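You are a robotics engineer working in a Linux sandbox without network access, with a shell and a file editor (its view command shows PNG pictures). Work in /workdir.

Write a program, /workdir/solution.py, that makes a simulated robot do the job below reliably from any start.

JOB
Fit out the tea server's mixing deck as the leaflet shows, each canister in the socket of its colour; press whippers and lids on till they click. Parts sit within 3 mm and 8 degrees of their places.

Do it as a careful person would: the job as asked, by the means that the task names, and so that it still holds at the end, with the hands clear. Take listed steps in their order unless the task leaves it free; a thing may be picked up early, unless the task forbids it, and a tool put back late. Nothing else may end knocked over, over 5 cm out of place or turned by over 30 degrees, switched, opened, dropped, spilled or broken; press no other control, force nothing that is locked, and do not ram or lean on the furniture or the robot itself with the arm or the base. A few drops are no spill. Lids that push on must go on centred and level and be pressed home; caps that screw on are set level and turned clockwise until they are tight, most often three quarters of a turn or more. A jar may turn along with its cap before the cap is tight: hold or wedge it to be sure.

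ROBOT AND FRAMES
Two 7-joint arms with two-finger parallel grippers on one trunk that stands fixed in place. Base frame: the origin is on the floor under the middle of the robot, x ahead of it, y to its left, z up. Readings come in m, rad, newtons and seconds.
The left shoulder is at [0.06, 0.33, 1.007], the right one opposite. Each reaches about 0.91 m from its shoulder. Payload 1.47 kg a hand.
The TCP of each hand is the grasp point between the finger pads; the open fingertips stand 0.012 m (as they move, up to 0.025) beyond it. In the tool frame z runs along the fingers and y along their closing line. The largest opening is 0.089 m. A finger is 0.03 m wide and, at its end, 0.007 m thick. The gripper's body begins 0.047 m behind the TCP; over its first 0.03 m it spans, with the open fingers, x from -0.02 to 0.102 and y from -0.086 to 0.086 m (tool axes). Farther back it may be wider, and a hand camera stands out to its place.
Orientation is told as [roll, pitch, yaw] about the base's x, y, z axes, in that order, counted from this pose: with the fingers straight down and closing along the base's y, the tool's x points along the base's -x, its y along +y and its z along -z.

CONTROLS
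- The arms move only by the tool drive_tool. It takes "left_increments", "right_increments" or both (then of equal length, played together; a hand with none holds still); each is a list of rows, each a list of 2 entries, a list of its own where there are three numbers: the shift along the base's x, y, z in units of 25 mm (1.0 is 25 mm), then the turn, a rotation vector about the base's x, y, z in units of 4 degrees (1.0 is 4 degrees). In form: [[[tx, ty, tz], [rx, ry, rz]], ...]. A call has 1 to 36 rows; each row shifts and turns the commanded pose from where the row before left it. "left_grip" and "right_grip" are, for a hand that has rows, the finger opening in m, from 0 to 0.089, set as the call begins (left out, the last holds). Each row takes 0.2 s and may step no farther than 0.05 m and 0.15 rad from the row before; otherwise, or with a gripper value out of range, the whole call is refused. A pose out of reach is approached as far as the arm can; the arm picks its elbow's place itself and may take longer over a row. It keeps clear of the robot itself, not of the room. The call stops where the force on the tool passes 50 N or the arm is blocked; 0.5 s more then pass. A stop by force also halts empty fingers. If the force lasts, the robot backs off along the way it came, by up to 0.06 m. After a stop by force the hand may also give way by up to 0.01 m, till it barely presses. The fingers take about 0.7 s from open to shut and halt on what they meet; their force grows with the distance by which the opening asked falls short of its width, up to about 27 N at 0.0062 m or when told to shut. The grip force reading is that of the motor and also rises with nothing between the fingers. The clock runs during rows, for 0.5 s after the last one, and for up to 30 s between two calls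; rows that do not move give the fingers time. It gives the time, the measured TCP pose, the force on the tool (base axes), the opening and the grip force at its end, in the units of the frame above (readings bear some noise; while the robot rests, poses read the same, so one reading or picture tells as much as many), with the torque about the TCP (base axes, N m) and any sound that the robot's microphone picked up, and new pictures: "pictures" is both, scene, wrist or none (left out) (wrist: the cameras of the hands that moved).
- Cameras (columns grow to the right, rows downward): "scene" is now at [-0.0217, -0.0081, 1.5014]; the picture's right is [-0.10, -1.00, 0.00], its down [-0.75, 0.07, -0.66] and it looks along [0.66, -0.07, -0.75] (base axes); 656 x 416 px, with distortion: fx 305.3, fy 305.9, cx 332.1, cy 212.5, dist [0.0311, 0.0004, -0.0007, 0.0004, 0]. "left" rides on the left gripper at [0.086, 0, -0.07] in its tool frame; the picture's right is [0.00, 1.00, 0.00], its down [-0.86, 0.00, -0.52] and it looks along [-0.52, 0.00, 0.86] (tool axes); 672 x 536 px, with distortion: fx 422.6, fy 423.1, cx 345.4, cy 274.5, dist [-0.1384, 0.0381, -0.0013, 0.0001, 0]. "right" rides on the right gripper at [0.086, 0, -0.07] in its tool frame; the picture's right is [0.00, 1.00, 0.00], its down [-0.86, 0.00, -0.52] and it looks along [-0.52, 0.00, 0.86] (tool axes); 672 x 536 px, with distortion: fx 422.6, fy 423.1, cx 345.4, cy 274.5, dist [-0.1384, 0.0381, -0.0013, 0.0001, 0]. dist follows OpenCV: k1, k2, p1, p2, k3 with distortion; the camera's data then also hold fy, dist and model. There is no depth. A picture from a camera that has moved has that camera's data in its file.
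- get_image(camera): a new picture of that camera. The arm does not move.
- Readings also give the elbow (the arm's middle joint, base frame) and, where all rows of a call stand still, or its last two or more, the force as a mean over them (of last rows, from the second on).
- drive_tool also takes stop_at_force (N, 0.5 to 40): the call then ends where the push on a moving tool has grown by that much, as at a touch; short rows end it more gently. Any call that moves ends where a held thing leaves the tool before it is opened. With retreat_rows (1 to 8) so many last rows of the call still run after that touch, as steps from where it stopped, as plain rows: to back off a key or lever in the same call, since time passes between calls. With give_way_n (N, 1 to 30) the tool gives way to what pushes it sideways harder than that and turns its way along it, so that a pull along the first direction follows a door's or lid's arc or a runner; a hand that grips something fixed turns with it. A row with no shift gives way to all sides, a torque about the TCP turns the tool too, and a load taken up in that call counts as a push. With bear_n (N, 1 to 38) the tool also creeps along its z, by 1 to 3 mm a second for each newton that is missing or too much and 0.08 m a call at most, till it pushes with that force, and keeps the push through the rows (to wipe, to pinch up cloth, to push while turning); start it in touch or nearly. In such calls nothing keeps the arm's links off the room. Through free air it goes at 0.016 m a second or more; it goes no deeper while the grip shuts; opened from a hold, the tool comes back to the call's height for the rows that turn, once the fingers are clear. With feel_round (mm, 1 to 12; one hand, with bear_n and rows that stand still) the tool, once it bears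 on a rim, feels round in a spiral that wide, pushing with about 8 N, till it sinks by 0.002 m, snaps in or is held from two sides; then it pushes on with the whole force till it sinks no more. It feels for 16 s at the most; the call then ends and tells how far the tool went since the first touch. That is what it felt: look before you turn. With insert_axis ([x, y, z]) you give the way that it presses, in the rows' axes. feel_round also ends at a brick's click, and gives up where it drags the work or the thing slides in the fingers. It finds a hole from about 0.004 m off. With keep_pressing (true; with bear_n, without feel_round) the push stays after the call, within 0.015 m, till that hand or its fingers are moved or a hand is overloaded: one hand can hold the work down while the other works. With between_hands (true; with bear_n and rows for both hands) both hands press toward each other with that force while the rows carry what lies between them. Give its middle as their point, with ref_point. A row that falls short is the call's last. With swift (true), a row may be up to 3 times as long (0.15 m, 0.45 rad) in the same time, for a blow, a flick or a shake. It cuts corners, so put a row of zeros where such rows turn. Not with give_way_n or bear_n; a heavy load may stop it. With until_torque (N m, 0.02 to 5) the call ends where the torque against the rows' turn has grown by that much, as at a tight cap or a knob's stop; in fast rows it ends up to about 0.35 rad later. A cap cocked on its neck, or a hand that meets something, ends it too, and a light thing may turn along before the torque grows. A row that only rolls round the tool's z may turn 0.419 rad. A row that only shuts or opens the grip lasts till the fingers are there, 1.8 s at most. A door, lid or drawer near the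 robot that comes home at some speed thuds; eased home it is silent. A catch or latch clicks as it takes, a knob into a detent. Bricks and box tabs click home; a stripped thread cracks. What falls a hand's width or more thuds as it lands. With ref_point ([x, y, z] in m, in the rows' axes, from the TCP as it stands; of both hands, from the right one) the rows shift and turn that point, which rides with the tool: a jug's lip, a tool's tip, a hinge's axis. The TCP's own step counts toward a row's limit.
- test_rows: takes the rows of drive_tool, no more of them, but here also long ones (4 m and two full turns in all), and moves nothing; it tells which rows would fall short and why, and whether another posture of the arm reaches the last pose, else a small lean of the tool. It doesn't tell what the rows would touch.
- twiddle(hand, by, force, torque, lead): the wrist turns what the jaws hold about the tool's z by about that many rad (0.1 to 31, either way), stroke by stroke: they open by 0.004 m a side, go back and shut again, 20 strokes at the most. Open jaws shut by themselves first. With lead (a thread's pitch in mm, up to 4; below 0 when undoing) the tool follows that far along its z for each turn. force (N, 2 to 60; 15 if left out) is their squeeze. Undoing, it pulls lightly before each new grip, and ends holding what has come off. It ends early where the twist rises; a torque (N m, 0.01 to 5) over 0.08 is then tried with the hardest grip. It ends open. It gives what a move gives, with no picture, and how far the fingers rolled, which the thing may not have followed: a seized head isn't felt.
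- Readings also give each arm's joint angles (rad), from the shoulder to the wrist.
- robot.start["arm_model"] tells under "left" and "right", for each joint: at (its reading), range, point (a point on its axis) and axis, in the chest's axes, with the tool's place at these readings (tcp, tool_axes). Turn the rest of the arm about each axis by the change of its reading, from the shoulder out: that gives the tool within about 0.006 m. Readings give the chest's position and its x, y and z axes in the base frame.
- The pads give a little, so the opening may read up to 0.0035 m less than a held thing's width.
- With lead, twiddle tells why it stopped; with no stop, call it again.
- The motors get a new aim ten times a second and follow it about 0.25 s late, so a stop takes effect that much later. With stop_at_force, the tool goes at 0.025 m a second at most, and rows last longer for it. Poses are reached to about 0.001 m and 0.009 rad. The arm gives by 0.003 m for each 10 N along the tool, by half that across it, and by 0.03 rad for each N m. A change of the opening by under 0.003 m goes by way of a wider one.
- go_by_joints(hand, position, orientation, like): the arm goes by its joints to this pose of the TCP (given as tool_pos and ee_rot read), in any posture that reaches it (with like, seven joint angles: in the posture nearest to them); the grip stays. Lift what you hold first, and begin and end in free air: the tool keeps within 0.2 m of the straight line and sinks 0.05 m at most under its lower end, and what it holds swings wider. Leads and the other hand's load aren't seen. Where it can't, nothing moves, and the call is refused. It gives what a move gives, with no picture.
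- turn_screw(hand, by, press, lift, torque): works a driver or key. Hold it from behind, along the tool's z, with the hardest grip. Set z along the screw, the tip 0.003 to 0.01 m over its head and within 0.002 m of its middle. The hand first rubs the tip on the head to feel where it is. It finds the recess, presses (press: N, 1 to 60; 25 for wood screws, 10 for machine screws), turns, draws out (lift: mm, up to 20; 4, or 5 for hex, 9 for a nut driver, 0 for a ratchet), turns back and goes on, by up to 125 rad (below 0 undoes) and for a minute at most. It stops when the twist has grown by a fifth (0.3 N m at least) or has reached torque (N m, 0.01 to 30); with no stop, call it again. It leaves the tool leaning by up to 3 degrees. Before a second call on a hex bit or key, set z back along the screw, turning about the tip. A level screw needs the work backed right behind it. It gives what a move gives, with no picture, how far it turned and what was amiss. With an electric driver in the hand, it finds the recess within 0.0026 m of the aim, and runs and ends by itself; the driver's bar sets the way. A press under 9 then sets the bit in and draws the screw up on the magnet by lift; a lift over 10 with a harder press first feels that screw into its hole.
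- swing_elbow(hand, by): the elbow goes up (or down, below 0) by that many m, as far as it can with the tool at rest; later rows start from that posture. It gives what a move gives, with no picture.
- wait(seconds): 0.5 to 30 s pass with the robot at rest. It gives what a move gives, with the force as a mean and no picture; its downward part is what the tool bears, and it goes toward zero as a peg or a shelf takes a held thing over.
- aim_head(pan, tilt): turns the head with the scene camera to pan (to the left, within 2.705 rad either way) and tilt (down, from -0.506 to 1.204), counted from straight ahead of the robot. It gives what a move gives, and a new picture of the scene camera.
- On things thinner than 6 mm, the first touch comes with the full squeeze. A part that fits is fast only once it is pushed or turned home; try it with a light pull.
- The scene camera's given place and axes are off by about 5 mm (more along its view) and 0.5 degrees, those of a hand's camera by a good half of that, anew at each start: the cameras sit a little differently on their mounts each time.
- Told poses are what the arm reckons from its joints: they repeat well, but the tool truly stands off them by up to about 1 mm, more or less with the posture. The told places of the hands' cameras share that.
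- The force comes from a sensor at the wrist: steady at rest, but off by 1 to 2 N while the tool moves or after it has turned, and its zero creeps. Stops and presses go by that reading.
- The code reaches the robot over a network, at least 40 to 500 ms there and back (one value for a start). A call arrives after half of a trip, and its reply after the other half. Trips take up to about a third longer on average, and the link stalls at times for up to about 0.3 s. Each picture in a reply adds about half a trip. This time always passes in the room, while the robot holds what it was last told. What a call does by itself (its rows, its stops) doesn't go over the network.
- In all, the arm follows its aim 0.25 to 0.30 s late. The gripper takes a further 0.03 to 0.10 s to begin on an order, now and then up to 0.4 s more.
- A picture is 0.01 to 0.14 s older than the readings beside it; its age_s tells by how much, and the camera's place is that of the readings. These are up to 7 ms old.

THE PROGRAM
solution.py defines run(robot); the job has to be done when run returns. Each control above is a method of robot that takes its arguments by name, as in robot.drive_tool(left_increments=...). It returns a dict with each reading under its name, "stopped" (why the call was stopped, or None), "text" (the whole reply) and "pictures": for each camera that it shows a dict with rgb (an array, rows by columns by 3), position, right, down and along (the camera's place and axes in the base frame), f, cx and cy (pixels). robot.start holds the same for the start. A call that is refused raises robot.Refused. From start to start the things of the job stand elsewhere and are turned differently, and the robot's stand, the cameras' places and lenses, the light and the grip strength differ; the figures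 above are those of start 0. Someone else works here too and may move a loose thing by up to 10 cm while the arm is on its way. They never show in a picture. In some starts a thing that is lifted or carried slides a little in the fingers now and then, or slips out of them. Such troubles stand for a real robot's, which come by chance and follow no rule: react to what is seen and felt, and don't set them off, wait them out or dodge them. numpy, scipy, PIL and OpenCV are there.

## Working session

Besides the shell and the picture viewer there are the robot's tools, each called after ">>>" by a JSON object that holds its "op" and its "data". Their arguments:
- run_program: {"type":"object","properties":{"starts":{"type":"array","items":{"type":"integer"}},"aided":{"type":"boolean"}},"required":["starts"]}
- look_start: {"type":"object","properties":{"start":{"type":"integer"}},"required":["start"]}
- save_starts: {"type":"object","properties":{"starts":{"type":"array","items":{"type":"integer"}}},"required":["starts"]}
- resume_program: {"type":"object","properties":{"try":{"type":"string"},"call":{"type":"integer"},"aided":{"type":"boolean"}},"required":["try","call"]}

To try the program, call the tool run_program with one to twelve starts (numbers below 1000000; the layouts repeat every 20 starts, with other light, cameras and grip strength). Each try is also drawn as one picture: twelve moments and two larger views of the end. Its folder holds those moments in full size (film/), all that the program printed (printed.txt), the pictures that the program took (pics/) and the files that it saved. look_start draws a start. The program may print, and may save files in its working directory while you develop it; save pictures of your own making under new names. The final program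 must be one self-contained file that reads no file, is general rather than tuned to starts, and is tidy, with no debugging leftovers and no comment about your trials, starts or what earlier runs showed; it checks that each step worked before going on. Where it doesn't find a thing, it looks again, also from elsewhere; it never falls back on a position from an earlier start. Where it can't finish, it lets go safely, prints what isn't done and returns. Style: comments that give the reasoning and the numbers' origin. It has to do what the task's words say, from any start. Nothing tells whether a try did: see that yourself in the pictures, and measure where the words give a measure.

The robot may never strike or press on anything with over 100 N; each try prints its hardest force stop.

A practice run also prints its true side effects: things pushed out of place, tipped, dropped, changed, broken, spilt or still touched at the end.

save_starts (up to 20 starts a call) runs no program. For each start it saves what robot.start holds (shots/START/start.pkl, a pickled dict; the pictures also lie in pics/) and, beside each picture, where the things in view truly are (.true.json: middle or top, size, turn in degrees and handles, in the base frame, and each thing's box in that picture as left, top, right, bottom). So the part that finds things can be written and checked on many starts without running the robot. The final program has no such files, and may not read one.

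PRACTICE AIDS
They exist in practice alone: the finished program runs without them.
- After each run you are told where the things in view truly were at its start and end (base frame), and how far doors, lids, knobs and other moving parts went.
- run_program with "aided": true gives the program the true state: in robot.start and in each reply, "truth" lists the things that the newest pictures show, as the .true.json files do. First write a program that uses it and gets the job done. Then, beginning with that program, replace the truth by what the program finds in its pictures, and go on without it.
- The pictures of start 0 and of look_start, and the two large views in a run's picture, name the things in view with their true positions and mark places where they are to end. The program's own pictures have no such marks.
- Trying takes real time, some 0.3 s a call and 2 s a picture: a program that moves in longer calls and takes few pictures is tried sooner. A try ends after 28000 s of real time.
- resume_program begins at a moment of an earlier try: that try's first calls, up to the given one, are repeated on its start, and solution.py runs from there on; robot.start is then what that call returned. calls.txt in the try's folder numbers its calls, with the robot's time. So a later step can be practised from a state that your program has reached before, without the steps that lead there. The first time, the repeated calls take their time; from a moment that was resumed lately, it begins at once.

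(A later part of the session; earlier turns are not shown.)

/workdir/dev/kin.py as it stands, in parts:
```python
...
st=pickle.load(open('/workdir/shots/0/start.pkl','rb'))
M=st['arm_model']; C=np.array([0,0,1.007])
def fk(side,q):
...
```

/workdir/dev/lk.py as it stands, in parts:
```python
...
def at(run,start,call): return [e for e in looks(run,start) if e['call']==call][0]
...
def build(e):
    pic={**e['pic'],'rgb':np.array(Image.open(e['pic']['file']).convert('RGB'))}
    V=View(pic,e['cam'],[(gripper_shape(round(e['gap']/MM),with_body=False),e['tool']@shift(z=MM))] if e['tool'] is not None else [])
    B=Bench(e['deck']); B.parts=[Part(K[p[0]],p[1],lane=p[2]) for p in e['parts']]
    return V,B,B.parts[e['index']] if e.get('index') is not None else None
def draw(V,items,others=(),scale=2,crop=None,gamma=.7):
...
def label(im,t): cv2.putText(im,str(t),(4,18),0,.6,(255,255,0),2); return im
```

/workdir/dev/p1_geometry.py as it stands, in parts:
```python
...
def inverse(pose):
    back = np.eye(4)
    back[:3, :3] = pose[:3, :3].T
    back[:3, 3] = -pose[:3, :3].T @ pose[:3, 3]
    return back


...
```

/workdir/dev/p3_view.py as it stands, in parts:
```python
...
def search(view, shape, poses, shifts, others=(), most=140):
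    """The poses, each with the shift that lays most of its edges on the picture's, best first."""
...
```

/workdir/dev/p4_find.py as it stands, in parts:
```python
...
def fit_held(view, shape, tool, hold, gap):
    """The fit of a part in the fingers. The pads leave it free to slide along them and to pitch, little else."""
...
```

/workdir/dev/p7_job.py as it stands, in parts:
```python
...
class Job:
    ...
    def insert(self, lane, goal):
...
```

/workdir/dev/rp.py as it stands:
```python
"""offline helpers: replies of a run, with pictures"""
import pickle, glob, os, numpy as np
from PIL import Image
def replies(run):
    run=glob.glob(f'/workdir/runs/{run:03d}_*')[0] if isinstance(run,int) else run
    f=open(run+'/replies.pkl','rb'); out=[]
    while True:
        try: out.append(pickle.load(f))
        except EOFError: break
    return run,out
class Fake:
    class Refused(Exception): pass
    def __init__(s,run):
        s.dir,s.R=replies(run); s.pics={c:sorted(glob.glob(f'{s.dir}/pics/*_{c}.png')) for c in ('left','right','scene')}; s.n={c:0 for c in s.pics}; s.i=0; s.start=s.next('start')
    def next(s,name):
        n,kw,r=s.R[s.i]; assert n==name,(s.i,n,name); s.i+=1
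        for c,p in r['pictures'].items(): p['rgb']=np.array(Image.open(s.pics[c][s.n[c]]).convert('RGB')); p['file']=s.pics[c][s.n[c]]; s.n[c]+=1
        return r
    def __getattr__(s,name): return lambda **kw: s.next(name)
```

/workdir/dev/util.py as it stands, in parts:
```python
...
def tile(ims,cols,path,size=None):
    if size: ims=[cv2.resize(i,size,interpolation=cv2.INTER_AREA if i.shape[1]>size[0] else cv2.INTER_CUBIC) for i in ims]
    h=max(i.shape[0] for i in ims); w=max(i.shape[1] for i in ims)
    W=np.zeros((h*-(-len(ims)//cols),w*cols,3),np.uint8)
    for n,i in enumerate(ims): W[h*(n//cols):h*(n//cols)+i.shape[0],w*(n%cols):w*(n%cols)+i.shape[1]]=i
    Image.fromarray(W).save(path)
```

View /tmp/a.png

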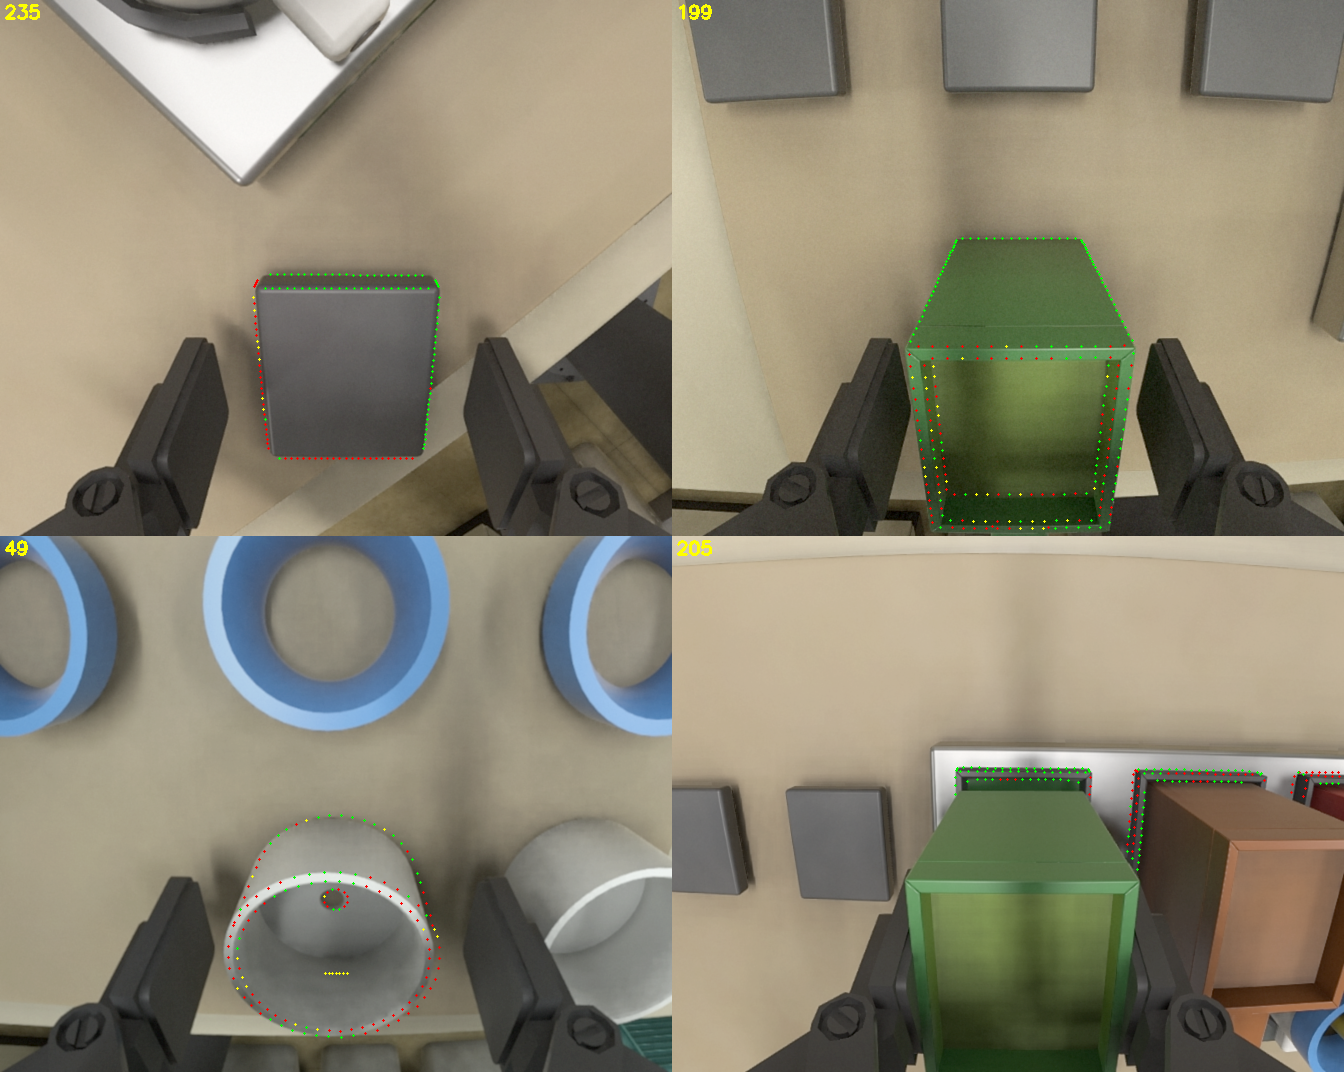

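```bash
cd /workdir/dev && cat > /tmp/v1.py <<'E'
import sys; sys.path.insert(0,'/workdir/dev')
from lk import *
ims=[]
for run,st,call in [(10,2,65),(10,6,52),(10,7,69),(10,7,77),(10,9,28),(10,4,26)]:
    e=at(run,st,call); V,B,p=build(e)
    if p: 
        f=fit_held(V,p.kind.shape,e['tool'],inverse(e['tool'])@p.pose,e['gap']); ims.append(label(draw(V,[(p.kind.shape,f.pose)],scale=1),call))
    else: ims.append(label(V.rgb.copy(),call))
tile(ims,3,'/tmp/a.png',(504,402))
E
python3 /tmp/v1.py; sed -n '50,100p' /workdir/runs/010_start7/log.txt | cut -c1-150
```

```text
  0    0 held 0.41 [0.1 -0.5 0.0 -0.8 -0.4 -0.5] 0.86 [3.1 -0.7 -18.2 10.9 668.9 -12.4]
  0    0 held 0.38 [-0.0 0.1 0.3 -0.4 0.3 -0.3] 0.72 [-0.2 0.3 -9.8 1.4 696.7 -2.1]
  0    0 held 0.57 [-0.5 -0.3 -0.5 -0.1 -0.3 -0.1] 0.94 [-2.0 -0.4 -0.5 -2.1 -93.3 -1.8]
  0    0 held 0.61 [-0.6 -0.1 -0.1 -0.9 0.7 -1.0] 0.86 [-0.9 -0.1 -0.5 -1.0 -61.8 -0.9]
 51  108 seat 0.98 0.67 [0.5 0.0 0.2 -0.1]
 53  114 push 6 [0.6 -0.4 -0.5] [0.3 0.0 0.4] []
 54  114 held 0.85 [-0.0 -0.2 0.0 -1.0 1.0 -0.7] 0.85 [0.0 -0.2 0.0 -1.5 1.7 -1.0]
 54  114 hold 0.85 0.75 [-0.0 -0.2 0.0 -1.0 1.0 -0.7]
 54  114 home? [0.6 -0.3 -0.6 -3.2 -0.7 1.8]
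 56  117 == bowl 2 right 1.77 76.00 <577 -386 785 h38 t10> <651 -127 805 h-30 t10>
 58  120 resight 0.88 0.78 [0.2 -0.6 -5.3]
 60  124 resight 0.92 0.71 [0.2 0.3 -0.0]
 61  126 grip 53.60 [-0.2 0.1 0.8]
 63  131 held 0.87 [0.4 -0.5 0.4 -0.0 -0.6 -0.0] 0.87 [0.4 -0.5 0.4 -0.1 -0.1 -0.1]
 63  131 hold 0.87 0.70 [0.4 -0.5 0.4 -0.0 -0.6 -0.0]
 63  131 seat 0.94 0.47 [0.3 -0.6 -0.1 -0.3]
 65  137 push 6 [0.3 -0.1 6.9] [0.0 0.0 -0.1] []
 66  139 push 9 [0.1 0.3 5.7] [0.1 0.1 0.5] []
 69  142 held 0.57 [-0.5 -0.3 -0.5 -0.1 -0.3 -0.1] 0.94 [-2.0 -0.4 -0.5 -2.1 -93.3 -1.8]
 69  142 hold 0.94 0.69 [-2.0 -0.4 -0.5 -2.1 -93.3 -1.8]
 69  142 seat 0.94 0.47 [-0.2 0.6 -0.4 0.1]
 71  144 hold 0.94 0.69 [0.0 0.0 -0.2 -0.2 0.1 -0.1]
 71  144 seat 0.94 0.47 [-0.0 0.0 0.3 0.3]
 73  150 push 6 [0.4 0.3 7.7] [-0.3 0.1 0.4] []
 74  152 push 9 [0.2 -0.3 6.5] [0.0 -0.2 0.1] []
 77  155 held 0.61 [-0.6 -0.1 -0.1 -0.9 0.7 -1.0] 0.86 [-0.9 -0.1 -0.5 -1.0 -61.8 -0.9]
 77  155 hold 0.86 0.74 [-0.9 -0.1 -0.5 -1.0 -61.8 -0.9]
 77  155 seat 0.94 0.47 [0.2 -0.1 0.3 0.2]
 79  161 push 6 [0.2 0.8 7.7] [0.4 0.2 0.2] []
 80  163 push 9 [-0.5 0.5 7.2] [0.0 -0.1 0.1] []
 81  165 TROUBLE the bowl does not go in
 88  178 == bowl 2 right 0.34 76.00 <549 -119 785 h-0 t10> <652 -127 805 h-0 t10>
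 90  180 resight 0.95 0.81 [0.1 0.2 1.3]
 92  184 resight 0.89 0.77 [0.2 -0.2 -0.0]
 93  186 grip 54.00 [-0.2 2.3 2.7]
 95  189 hold 0.88 0.75 [0.2 1.2 0.7 0.3 0.4 0.2]
 95  189 seat 0.96 0.47 [-0.0 -0.3 -0.2 -0.5]
 97  195 push 6 [0.9 -0.3 7.5] [0.3 0.1 0.3] []
 98  196 push 9 [0.9 0.2 7.5] [-0.7 0.1 0.7] []
101  200 held 0.86 [-0.2 -0.9 -0.2 -0.3 -2.9 -0.2] 0.90 [-0.5 -0.9 -0.0 -0.5 -7.8 -0.4]
101  200 hold 0.86 0.76 [-0.2 -0.9 -0.2 -0.3 -2.9 -0.2]
101  200 seat 0.95 0.47 [-0.0 0.5 -0.1 0.5]
103  206 push 6 [0.1 0.0 7.5] [1.2 0.2 -0.4] []
104  207 push 9 [-0.1 0.3 7.7] [-0.4 0.3 0.4] []
107  211 hold 0.87 0.76 [0.0 0.0 0.3 0.0 -1.4 0.0]
107  211 seat 0.97 0.46 [-0.1 -0.1 0.1 -0.2]
109  216 push 6 [0.8 0.3 7.4] [-0.1 0.3 0.5] []
110  218 push 9 [0.8 -0.2 7.5] [0.4 0.3 -0.1] []
111  220 TROUBLE the bowl does not go in
118  232 == bowl 2 right 0.34 76.00 <548 -119 785 h-0 t10> <652 -127 805 h-0 t10>
120  235 resight 0.96 0.81 [-0.4 -0.0 -0.4]
122  238 resight 0.88 0.77 [0.6 0.1 -0.0]
123  241 grip 54.00 [0.2 -0.5 3.5]
125  244 held 0.86 [0.4 0.0 0.3 -4.4 -4.4 -3.1] 0.90 [0.1 0.1 0.4 -7.7 -10.7 -5.5]
125  244 hold 0.86 0.76 [0.4 0.0 0.3 -4.4 -4.4 -3.1]
```

View /tmp/a.png

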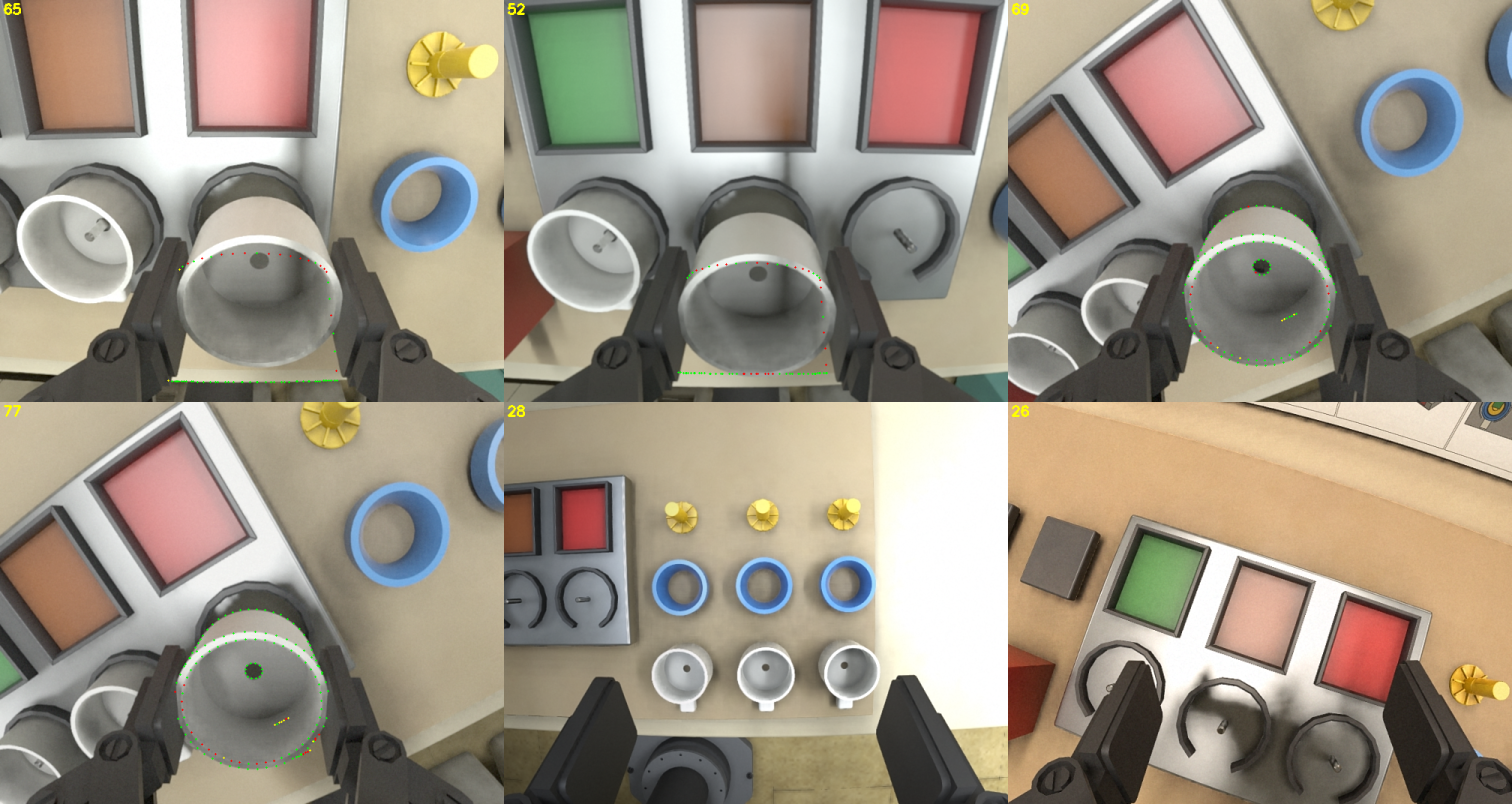

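```bash
cd /workdir/dev && cat > /tmp/v2.py <<'E'
import sys; sys.path.insert(0,'/workdir/dev')
from rp import *
np.set_printoptions(precision=3,suppress=True)
for st,c in [(2,248),(6,285)]:
    d,R=replies(f'/workdir/runs/010_start{st}')
    for k in (c-1,c): print(k,R[k][0],len(R[k][1].get('left_increments',[])),R[k][2]['text'][:900].replace('\n',' | ')); print()
d,R=replies('/workdir/runs/009_start1'); print(R[221][2]['left_joint angles'], R[223][2]['left_joint angles'])
print([j['range'] for j in R[0][2]['arm_model']['left']['joints']] if 'joints' in R[0][2]['arm_model']['left'] else R[0][2]['arm_model']['left'].keys())
E
python3 /tmp/v2.py; grep "find bowl" /workdir/runs/010_start7/log.txt | head -5; cat kin.py
```

```text
247 drive_tool 2 time_s: 395.8 | left_tool_pos: [0.7286, -0.0283, 0.9035] | left_ee_rot: [0.002, 0.351, 3.122] | left_wrist_force: [-0.2, -0.1, 0.3] | left_ft_torque: [0.02, -0.01, 0.01] | left_finger_gap: 0.054 | left_grip_force: 0.1 | left_joint angles: [0.572, 0.899, -0.07, 0.997, -0.143, 0.946, 0.583] | left_elbow: [0.2819, 0.1912, 1.1491] | right_tool_pos: [0.4702, -0.3296, 1.0304] | right_ee_rot: [0.002, -0.002, 3.14] | right_wrist_force: [0.3, -0.3, -0.1] | right_ft_torque: [0.03, 0.05, 0.0] | right_finger_gap: 0.0543 | right_grip_force: 0.1 | right_joint angles: [0.105, -0.23, -0.093, 2.1, -0.024, 1.274, 0.024] | right_elbow: [0.0449, -0.337, 1.3041] | left joints allow a turn about the tool's z of: [3.84, -2.793] | chest position: [-0.0001, -0.0001, 1.0069] | chest axes: [[1.0, 0.0, 0.0], [0.0, 1.0, 0.0], [0.0, 0.0, 1.0]] | head pan, tilt: [0.002, 0.85]

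248 drive_tool 21 time_s: 409.4 | left_tool_pos: [0.7263, 0.0573, 0.896] | left_ee_rot: [0.005, 0.086, -2.365] | left_wrist_force: [-0.1, 0.1, 0.2] | left_ft_torque: [-0.02, -0.01, 0.01] | left_finger_gap: 0.08 | left_grip_force: 0.1 | left_joint angles: [0.436, 1.222, -0.129, 0.34, 0.045, 1.545, 1.169] | left_elbow: [0.329, 0.2121, 1.0581] | left hand out of reach, approached as far as the arm can: row 10 (row 10: the arm is stretched; short by 0.009 m and 0.087 rad) | right_tool_pos: [0.4702, -0.3295, 1.0304] | right_ee_rot: [0.002, -0.002, 3.14] | right_wrist_force: [0.4, -0.4, -0.5] | right_ft_torque: [0.06, 0.06, 0.0] | right_finger_gap: 0.0543 | right_grip_force: 0.1 | right_joint angles: [0.106, -0.23, -0.093, 2.1, -0.024, 1.274, 0.024] | right_elbow: [0.0449, -0.337, 1.3041] | left joints allow a turn about the tool's z of: [4.363, -1.92] | chest position: [-0.0001, -0.0001, 1.0069] | chest axes: [[1.0, 0.0, 0.0], [0.0, 1.0, 0.0], [0.0,

284 drive_tool 2 time_s: 483.7 | left_tool_pos: [0.728, -0.0536, 0.9015] | left_ee_rot: [0.0, 0.436, 3.13] | left_wrist_force: [-0.1, 0.2, 0.0] | left_ft_torque: [-0.02, -0.01, -0.01] | left_finger_gap: 0.0541 | left_grip_force: 0.1 | left_joint angles: [0.614, 0.902, -0.073, 1.026, -0.229, 0.853, 0.686] | left_elbow: [0.2771, 0.182, 1.1471] | right_tool_pos: [0.47, -0.3301, 1.0301] | right_ee_rot: [0.002, -0.002, 3.14] | right_wrist_force: [-0.6, 0.1, -0.2] | right_ft_torque: [0.0, -0.07, -0.02] | right_finger_gap: 0.0545 | right_grip_force: 0.0 | right_joint angles: [0.077, -0.232, -0.07, 2.101, -0.017, 1.272, 0.017] | right_elbow: [0.044, -0.3352, 1.3039] | left joints allow a turn about the tool's z of: [4.014, -2.618] | chest position: [-0.0002, -0.0001, 1.007] | chest axes: [[1.0, 0.0, 0.0], [0.0, 1.0, 0.0], [0.0, 0.0, 1.0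]] | head pan, tilt: [0.0, 0.85]

285 drive_tool 21 time_s: 495.6 | left_tool_pos: [0.7271, 0.0037, 0.8979] | left_ee_rot: [-0.003, 0.234, -2.632] | left_wrist_force: [0.6, 0.5, 0.0] | left_ft_torque: [-0.07, 0.09, 0.0] | left_finger_gap: 0.08 | left_grip_force: 0.1 | left_joint angles: [0.539, 1.248, -0.127, 0.321, -0.08, 1.452, 1.019] | left_elbow: [0.3159, 0.1849, 1.0509] | left hand out of reach, approached as far as the arm can: row 7 (row 7: the arm is stretched; short by 0.008 m and 0.087 rad) | right_tool_pos: [0.47, -0.3301, 1.03] | right_ee_rot: [0.002, -0.002, 3.138] | right_wrist_force: [-0.3, 0.2, -0.3] | right_ft_torque: [-0.03, -0.05, -0.01] | right_finger_gap: 0.0545 | right_grip_force: 0.1 | right_joint angles: [0.077, -0.232, -0.07, 2.101, -0.017, 1.272, 0.017] | right_elbow: [0.044, -0.3352, 1.3039] | left joints allow a turn about the tool's z of: [4.189, -2.094] | chest position: [-0.0002, -0.0001, 1.007] | chest axes: [[1.0, 0.0, 0.0], [0.0, 1.0, 0.0], [0.

[0.267, 0.932, -0.096, 1.108, 0.281, 1.084, 1.646] [0.264, 0.977, -0.091, 1.119, 0.286, 1.031, 1.625]
dict_keys(['at', 'range', 'point', 'axis', 'slides', 'tcp', 'tool_axes'])
 28   56 find bowl [573.7 -218.0 770.3] 0.95 0.85 0.96 <578.2 -220.8 749.9 y-0.3 l0.0>
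 28   56 find bowl [574.2 -304.5 770.3] 0.99 0.86 0.98 <578.0 -302.8 749.9 y-0.6 l0.0>
 28   56 find bowl [576.7 -381.4 770.3] 0.99 0.68 0.96 <577.7 -384.7 749.9 y68.0 l0.0>
303  572 find bowl [563.6 -202.2 770.3] 0.99 0.92 0.99 <565.3 -202.3 749.9 y-61.7 l0.0>
import numpy as np, pickle
from scipy.spatial.transform import Rotation as Rot
from scipy.optimize import least_squares
DOWN = np.diag([-1.0, 1.0, -1.0])
def rpy(r=0,p=0,y=0): return Rot.from_euler('xyz',[r,p,y],degrees=True).as_matrix()@DOWN
st=pickle.load(open('/workdir/shots/0/start.pkl','rb'))
M=st['arm_model']; C=np.array([0,0,1.007])
def fk(side,q):
    m=M[side]; R=np.eye(3); t=np.zeros(3); pts=[]
    for a,p,d in zip(np.array(m['axis']),np.array(m['point']),np.array(q)-m['at']):
        pts.append(R@p+t+C)
        r=Rot.from_rotvec(a/np.linalg.norm(a)*d).as_matrix()
        t=R@(p-r@p)+t; R=R@r
    return R@np.array(m['tcp'])+t+C, R@np.array(m['tool_axes']).T, pts
def ik(side,p,R,q0=None):
    m=M[side]; q0=np.array(m['at'] if q0 is None else q0); rg=np.array(m['range'])
    def f(q):
        a,b,_=fk(side,q)
        return np.r_[(a-p)*10,Rot.from_matrix(b@R.T).as_rotvec()*3,(q-q0)*0.002]
    s=least_squares(f,q0,bounds=(rg[:,0],rg[:,1]))
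    a,b,_=fk(side,s.x)
    return s.x,np.linalg.norm(a-p)
def margin(side,p,R):
    """spare reach, m: wrist centre lies 0.247 behind the TCP and 0.076 off the tool axis"""
    S=np.array([0.06,0.33 if side=='left' else -0.33,1.007])
    w=np.array(p)-R[:,2]*0.247-S
    ax=w@R[:,2]; rad=np.linalg.norm(w-ax*R[:,2])
    return 0.649-np.hypot(ax,rad-0.076)
if __name__=='__main__':
    for side in ('left','right'):
        P=np.array(M[side]['point']); print(side,np.linalg.norm(P[3]-P[1]),np.linalg.norm(P[4]-P[3]),np.linalg.norm(P[6]-P[5]),np.linalg.norm(M[side]['tcp']-P[6]))
    for dy in (-0.072,-0.004):
      print('deck y',dy)
      for name,side,p in [('bowl green','right',[0.66,dy+.075,0.81]),('bowl green','left',[0.66,dy+.075,0.81]),('bowl mid','right',[0.66,dy,0.81]),
        ('can green','left',[0.74,dy+.075,0.85]),('can brown','left',[0.74,dy,0.85]),('can red','left',[0.74,dy-.075,0.85]),
        ('can brown','right',[0.74,dy,0.85]),('can red','right',[0.74,dy-.075,0.85]),('pick red','right',[0.625,dy+.168,0.82]),('pick lid','right',[0.73,dy+.168,0.78]),('pick lid','left',[0.73,dy+.168,0.78])]:
        print('  ',name,side,' '.join(f"{pt}:{margin(side,p,rpy(0,-pt,0))*1e3:.0f}({ik(side,np.array(p),rpy(0,-pt,0))[1]*1e3:.0f})" for pt in (0,10,20,30,40,50)))
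```

```bash
cd /workdir && python3 - <<'E'
import re,glob
for f in sorted(glob.glob('runs/010_*/log.txt')):
    cur=''
    for l in open(f):
        if '==' in l: cur=' '.join(l.split()[3:6])
        m=re.search(r'hold (\S+) (\S+) \[(.*)\]',l)
        if m:
            v=list(map(float,m[3].split()))
            if max(map(abs,v[:3]))>1.6 or max(map(abs,v[3:]))>20: print(f[5:16],cur,l.strip())
        if 'resight' in l and float(l.split()[3])<.55: print(f[5:16],cur,l.strip())
        if '!!' in l and 'snap' not in l: print(f[5:16],cur,l.strip())
E
grep -A4 "TROUBLE" runs/010_start2/log.txt | grep -v "find lid" | cut -c1-150 | head -30; grep -B6 -A6 "TROUBLE the bowl is no" runs/010_start7/log.txt | cut -c1-150
```

```text
010_start2/ bowl 1 right 52   95 hold 0.94 0.75 [-0.1 1.7 0.1 0.1 3.4 0.1]
010_start2/ bowl 2 right 65  115 hold 0.86 0.50 [3.1 -0.7 -18.2 10.9 668.9 -12.4]
010_start2/ bowl 2 right 74  128 resight 0.45 0.77 [-4.0 -4.0 -0.4]
010_start2/ whipper 0 right 96  160 hold 0.86 0.59 [-0.7 1.3 0.4 2.2 27.2 1.3]
010_start2/ whipper 1 right 110  184 hold 0.82 0.59 [0.1 1.8 -0.2 3.4 8.9 2.3]
010_start2/ whipper 2 right 122  206 hold 0.82 0.60 [-0.2 1.7 -0.4 0.7 1.6 0.5]
010_start2/ funnel 0 right 136  227 hold 0.93 0.88 [-0.5 2.0 -0.3 -3.6 2.2 -2.5]
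010_start2/ canister 0 left 209  340 hold 0.95 0.72 [0.6 0.8 -1.8 -0.5 -0.3 -4.8]
010_start2/ lid 2 right 290  505 hold 1.00 0.73 [-2.7 0.6 1.2 0.3 -10.9 -2.8]
010_start3/ lid 0 left 192  394 hold 0.99 0.72 [-0.7 2.3 0.1 0.4 -9.2 2.6]
010_start3/ lid 0 left 196  401 hold 0.97 0.72 [3.8 -0.2 -2.9 1.0 85.6 9.3]
010_start4/ bowl 0 left 93  186 resight 0.51 0.79 [-1.1 -0.3 0.2]
010_start4/ bowl 0 left 98  194 resight 0.52 0.80 [-1.2 -0.2 1.1]
010_start4/ bowl 0 left 105  210 resight 0.50 0.78 [-1.5 0.7 -0.1]
010_start4/ bowl 0 left 115  227 resight 0.50 0.80 [-1.2 -0.0 -0.1]
010_start4/ bowl 0 left 120  234 resight 0.52 0.80 [-1.4 0.2 0.1]
010_start4/ bowl 0 left 139  268 resight 0.50 0.80 [-0.9 0.4 0.2]
010_start4/ bowl 0 left 161  332 resight 0.53 0.80 [-0.5 -0.1 0.9]
010_start4/ bowl 0 left 172  368 resight 0.53 0.80 [-1.1 -0.3 -0.1]
010_start4/ bowl 0 left 179  382 resight 0.50 0.80 [-0.7 -0.4 0.5]
010_start4/ bowl 0 left 186  404 resight 0.48 0.80 [-0.8 -0.5 0.1]
010_start4/ bowl 0 left 193  418 resight 0.54 0.78 [-1.0 -0.3 0.6]
010_start4/ bowl 0 left 200  432 resight 0.49 0.78 [-1.4 -0.1 -0.5]
010_start4/ bowl 0 left 207  445 resight 0.54 0.79 [-1.3 0.2 0.6]
010_start4/ bowl 0 left 218  479 resight 0.52 0.80 [-1.2 -0.2 1.3]
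010_start4/ bowl 0 left 225  499 resight 0.51 0.77 [-2.4 0.0 -0.0]
010_start4/ bowl 0 left 232  514 resight 0.48 0.80 [-1.0 -0.0 0.9]
010_start4/ bowl 0 left 239  532 resight 0.51 0.80 [-0.9 -0.4 1.2]
010_start6/ bowl 1 right 52   99 hold 0.72 0.52 [-0.2 0.3 -9.8 1.4 696.7 -2.1]
010_start6/ lid 0 left 265  453 hold 0.95 0.76 [-2.9 0.4 2.9 -1.4 -122.4 8.1]
010_start6/ lid 1 left 282  481 hold 0.95 0.74 [-2.3 -0.4 1.0 -0.8 3.0 0.1]
010_start7/ bowl 2 right 69  142 hold 0.94 0.69 [-2.0 -0.4 -0.5 -2.1 -93.3 -1.8]
010_start7/ bowl 2 right 77  155 hold 0.86 0.74 [-0.9 -0.1 -0.5 -1.0 -61.8 -0.9]
010_start7/ bowl 2 right 300  568 resight 0.25 0.75 [3.2 3.5 2.2]
 65  115 TROUBLE the bowl has slid too far in the fingers
 72  126 == bowl 2 right 0.34 76.00 <548 -94 785 h-1 t10> <650 -104 805 h-1 t10>
 74  128 resight 0.45 0.77 [-4.0 -4.0 -0.4]
 74  128 TROUBLE the bowl is no longer where it was
 77  131 find bowl [536.4 -94.8 770.3] 1.00 0.88 1.00 <542.3 -97.1 749.9 y-1.9 l0.0>
 77  131 == bowl 2 right 0.36 76.00 <541 -97 785 h-2 t10> <650 -104 805 h-1 t10>
 79  134 resight 0.94 0.80 [0.3 -0.0 1.2]
 81  138 resight 0.90 0.77 [-0.0 0.2 -0.0]
--
199  323 TROUBLE the canister is no longer where it was
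202  326 find canister [617.9 225.8 799.3] 0.98 0.93 0.90 <619.4 224.9 750.1 y-0.9 l0.0>
202  326 == canister 0 left 0.65 70.00 <619 225 821 h-1 t10> <732 51 841 h-1 t10>
204  329 resight 0.98 0.89 [-0.8 -0.3 -4.9]
206  333 resight 0.82 0.79 [0.1 -0.1 -1.1]
--
248  409 TROUBLE the left hand did not get there (out of reach)
251  413 == lid 2 left 10.30 80.00 <727 142 780 h89 t10> <553 117 781 h44 t10>
253  429 resight 0.89 0.99 [0.5 0.5 -5.2]
255  432 resight 0.88 0.99 [0.8 -1.4 -0.6]
256  434 grip 58.00 [0.0 0.2 0.0]
--
264  450 TROUBLE the lid is no longer where it was
268  459 == lid 2 right 1.78 70.00 <552 118 782 h-46 t10> <728 -106 878 h-1 t10>
271  466 resight 0.67 0.85 [0.9 0.1 -12.0]
271  466 TROUBLE the lid is no longer where it was
275  473 == lid 2 right 1.78 70.00 <552 118 782 h-46 t10> <728 -106 878 h-1 t10>
278  480 resight 0.69 0.85 [0.9 0.5 4.8]
278  480 TROUBLE the lid is no longer where it was
282  488 == lid 2 right 1.78 70.00 <552 118 782 h-46 t10> <728 -106 878 h-1 t10>
285  494 resight 0.75 0.85 [-0.3 -0.5 0.6]
287  543 seat 0.96 0.47 [0.1 -0.1 0.0 0.0]
289  549 push 6 [0.8 0.7 7.3] [2.4 0.6 -0.2] []
290  550 push 9 [-0.0 0.3 7.4] [-0.4 0.2 1.0] []
291  553 TROUBLE the bowl does not go in
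298  566 == bowl 2 right 0.34 76.00 <548 -119 785 h-1 t10> <652 -127 805 h-0 t10>
300  568 resight 0.25 0.75 [3.2 3.5 2.2]
300  568 TROUBLE the bowl is no longer where it was
303  572 find bowl [563.6 -202.2 770.3] 0.99 0.92 0.99 <565.3 -202.3 749.9 y-61.7 l0.0>
303  572 == bowl 2 right 1.13 76.00 <564 -201 785 h-32 t10> <652 -128 805 h30 t10>
305  576 resight 0.91 0.76 [0.8 -0.3 6.0]
307  580 resight 0.78 0.71 [0.0 -0.4 -0.0]
308  583 grip 53.60 [-0.4 0.3 0.0]
310  586 held 0.87 [-0.9 0.7 -0.0 -0.6 4.1 -0.4] 0.89 [-1.2 0.7 0.2 -1.0 2.4 -0.7]
```

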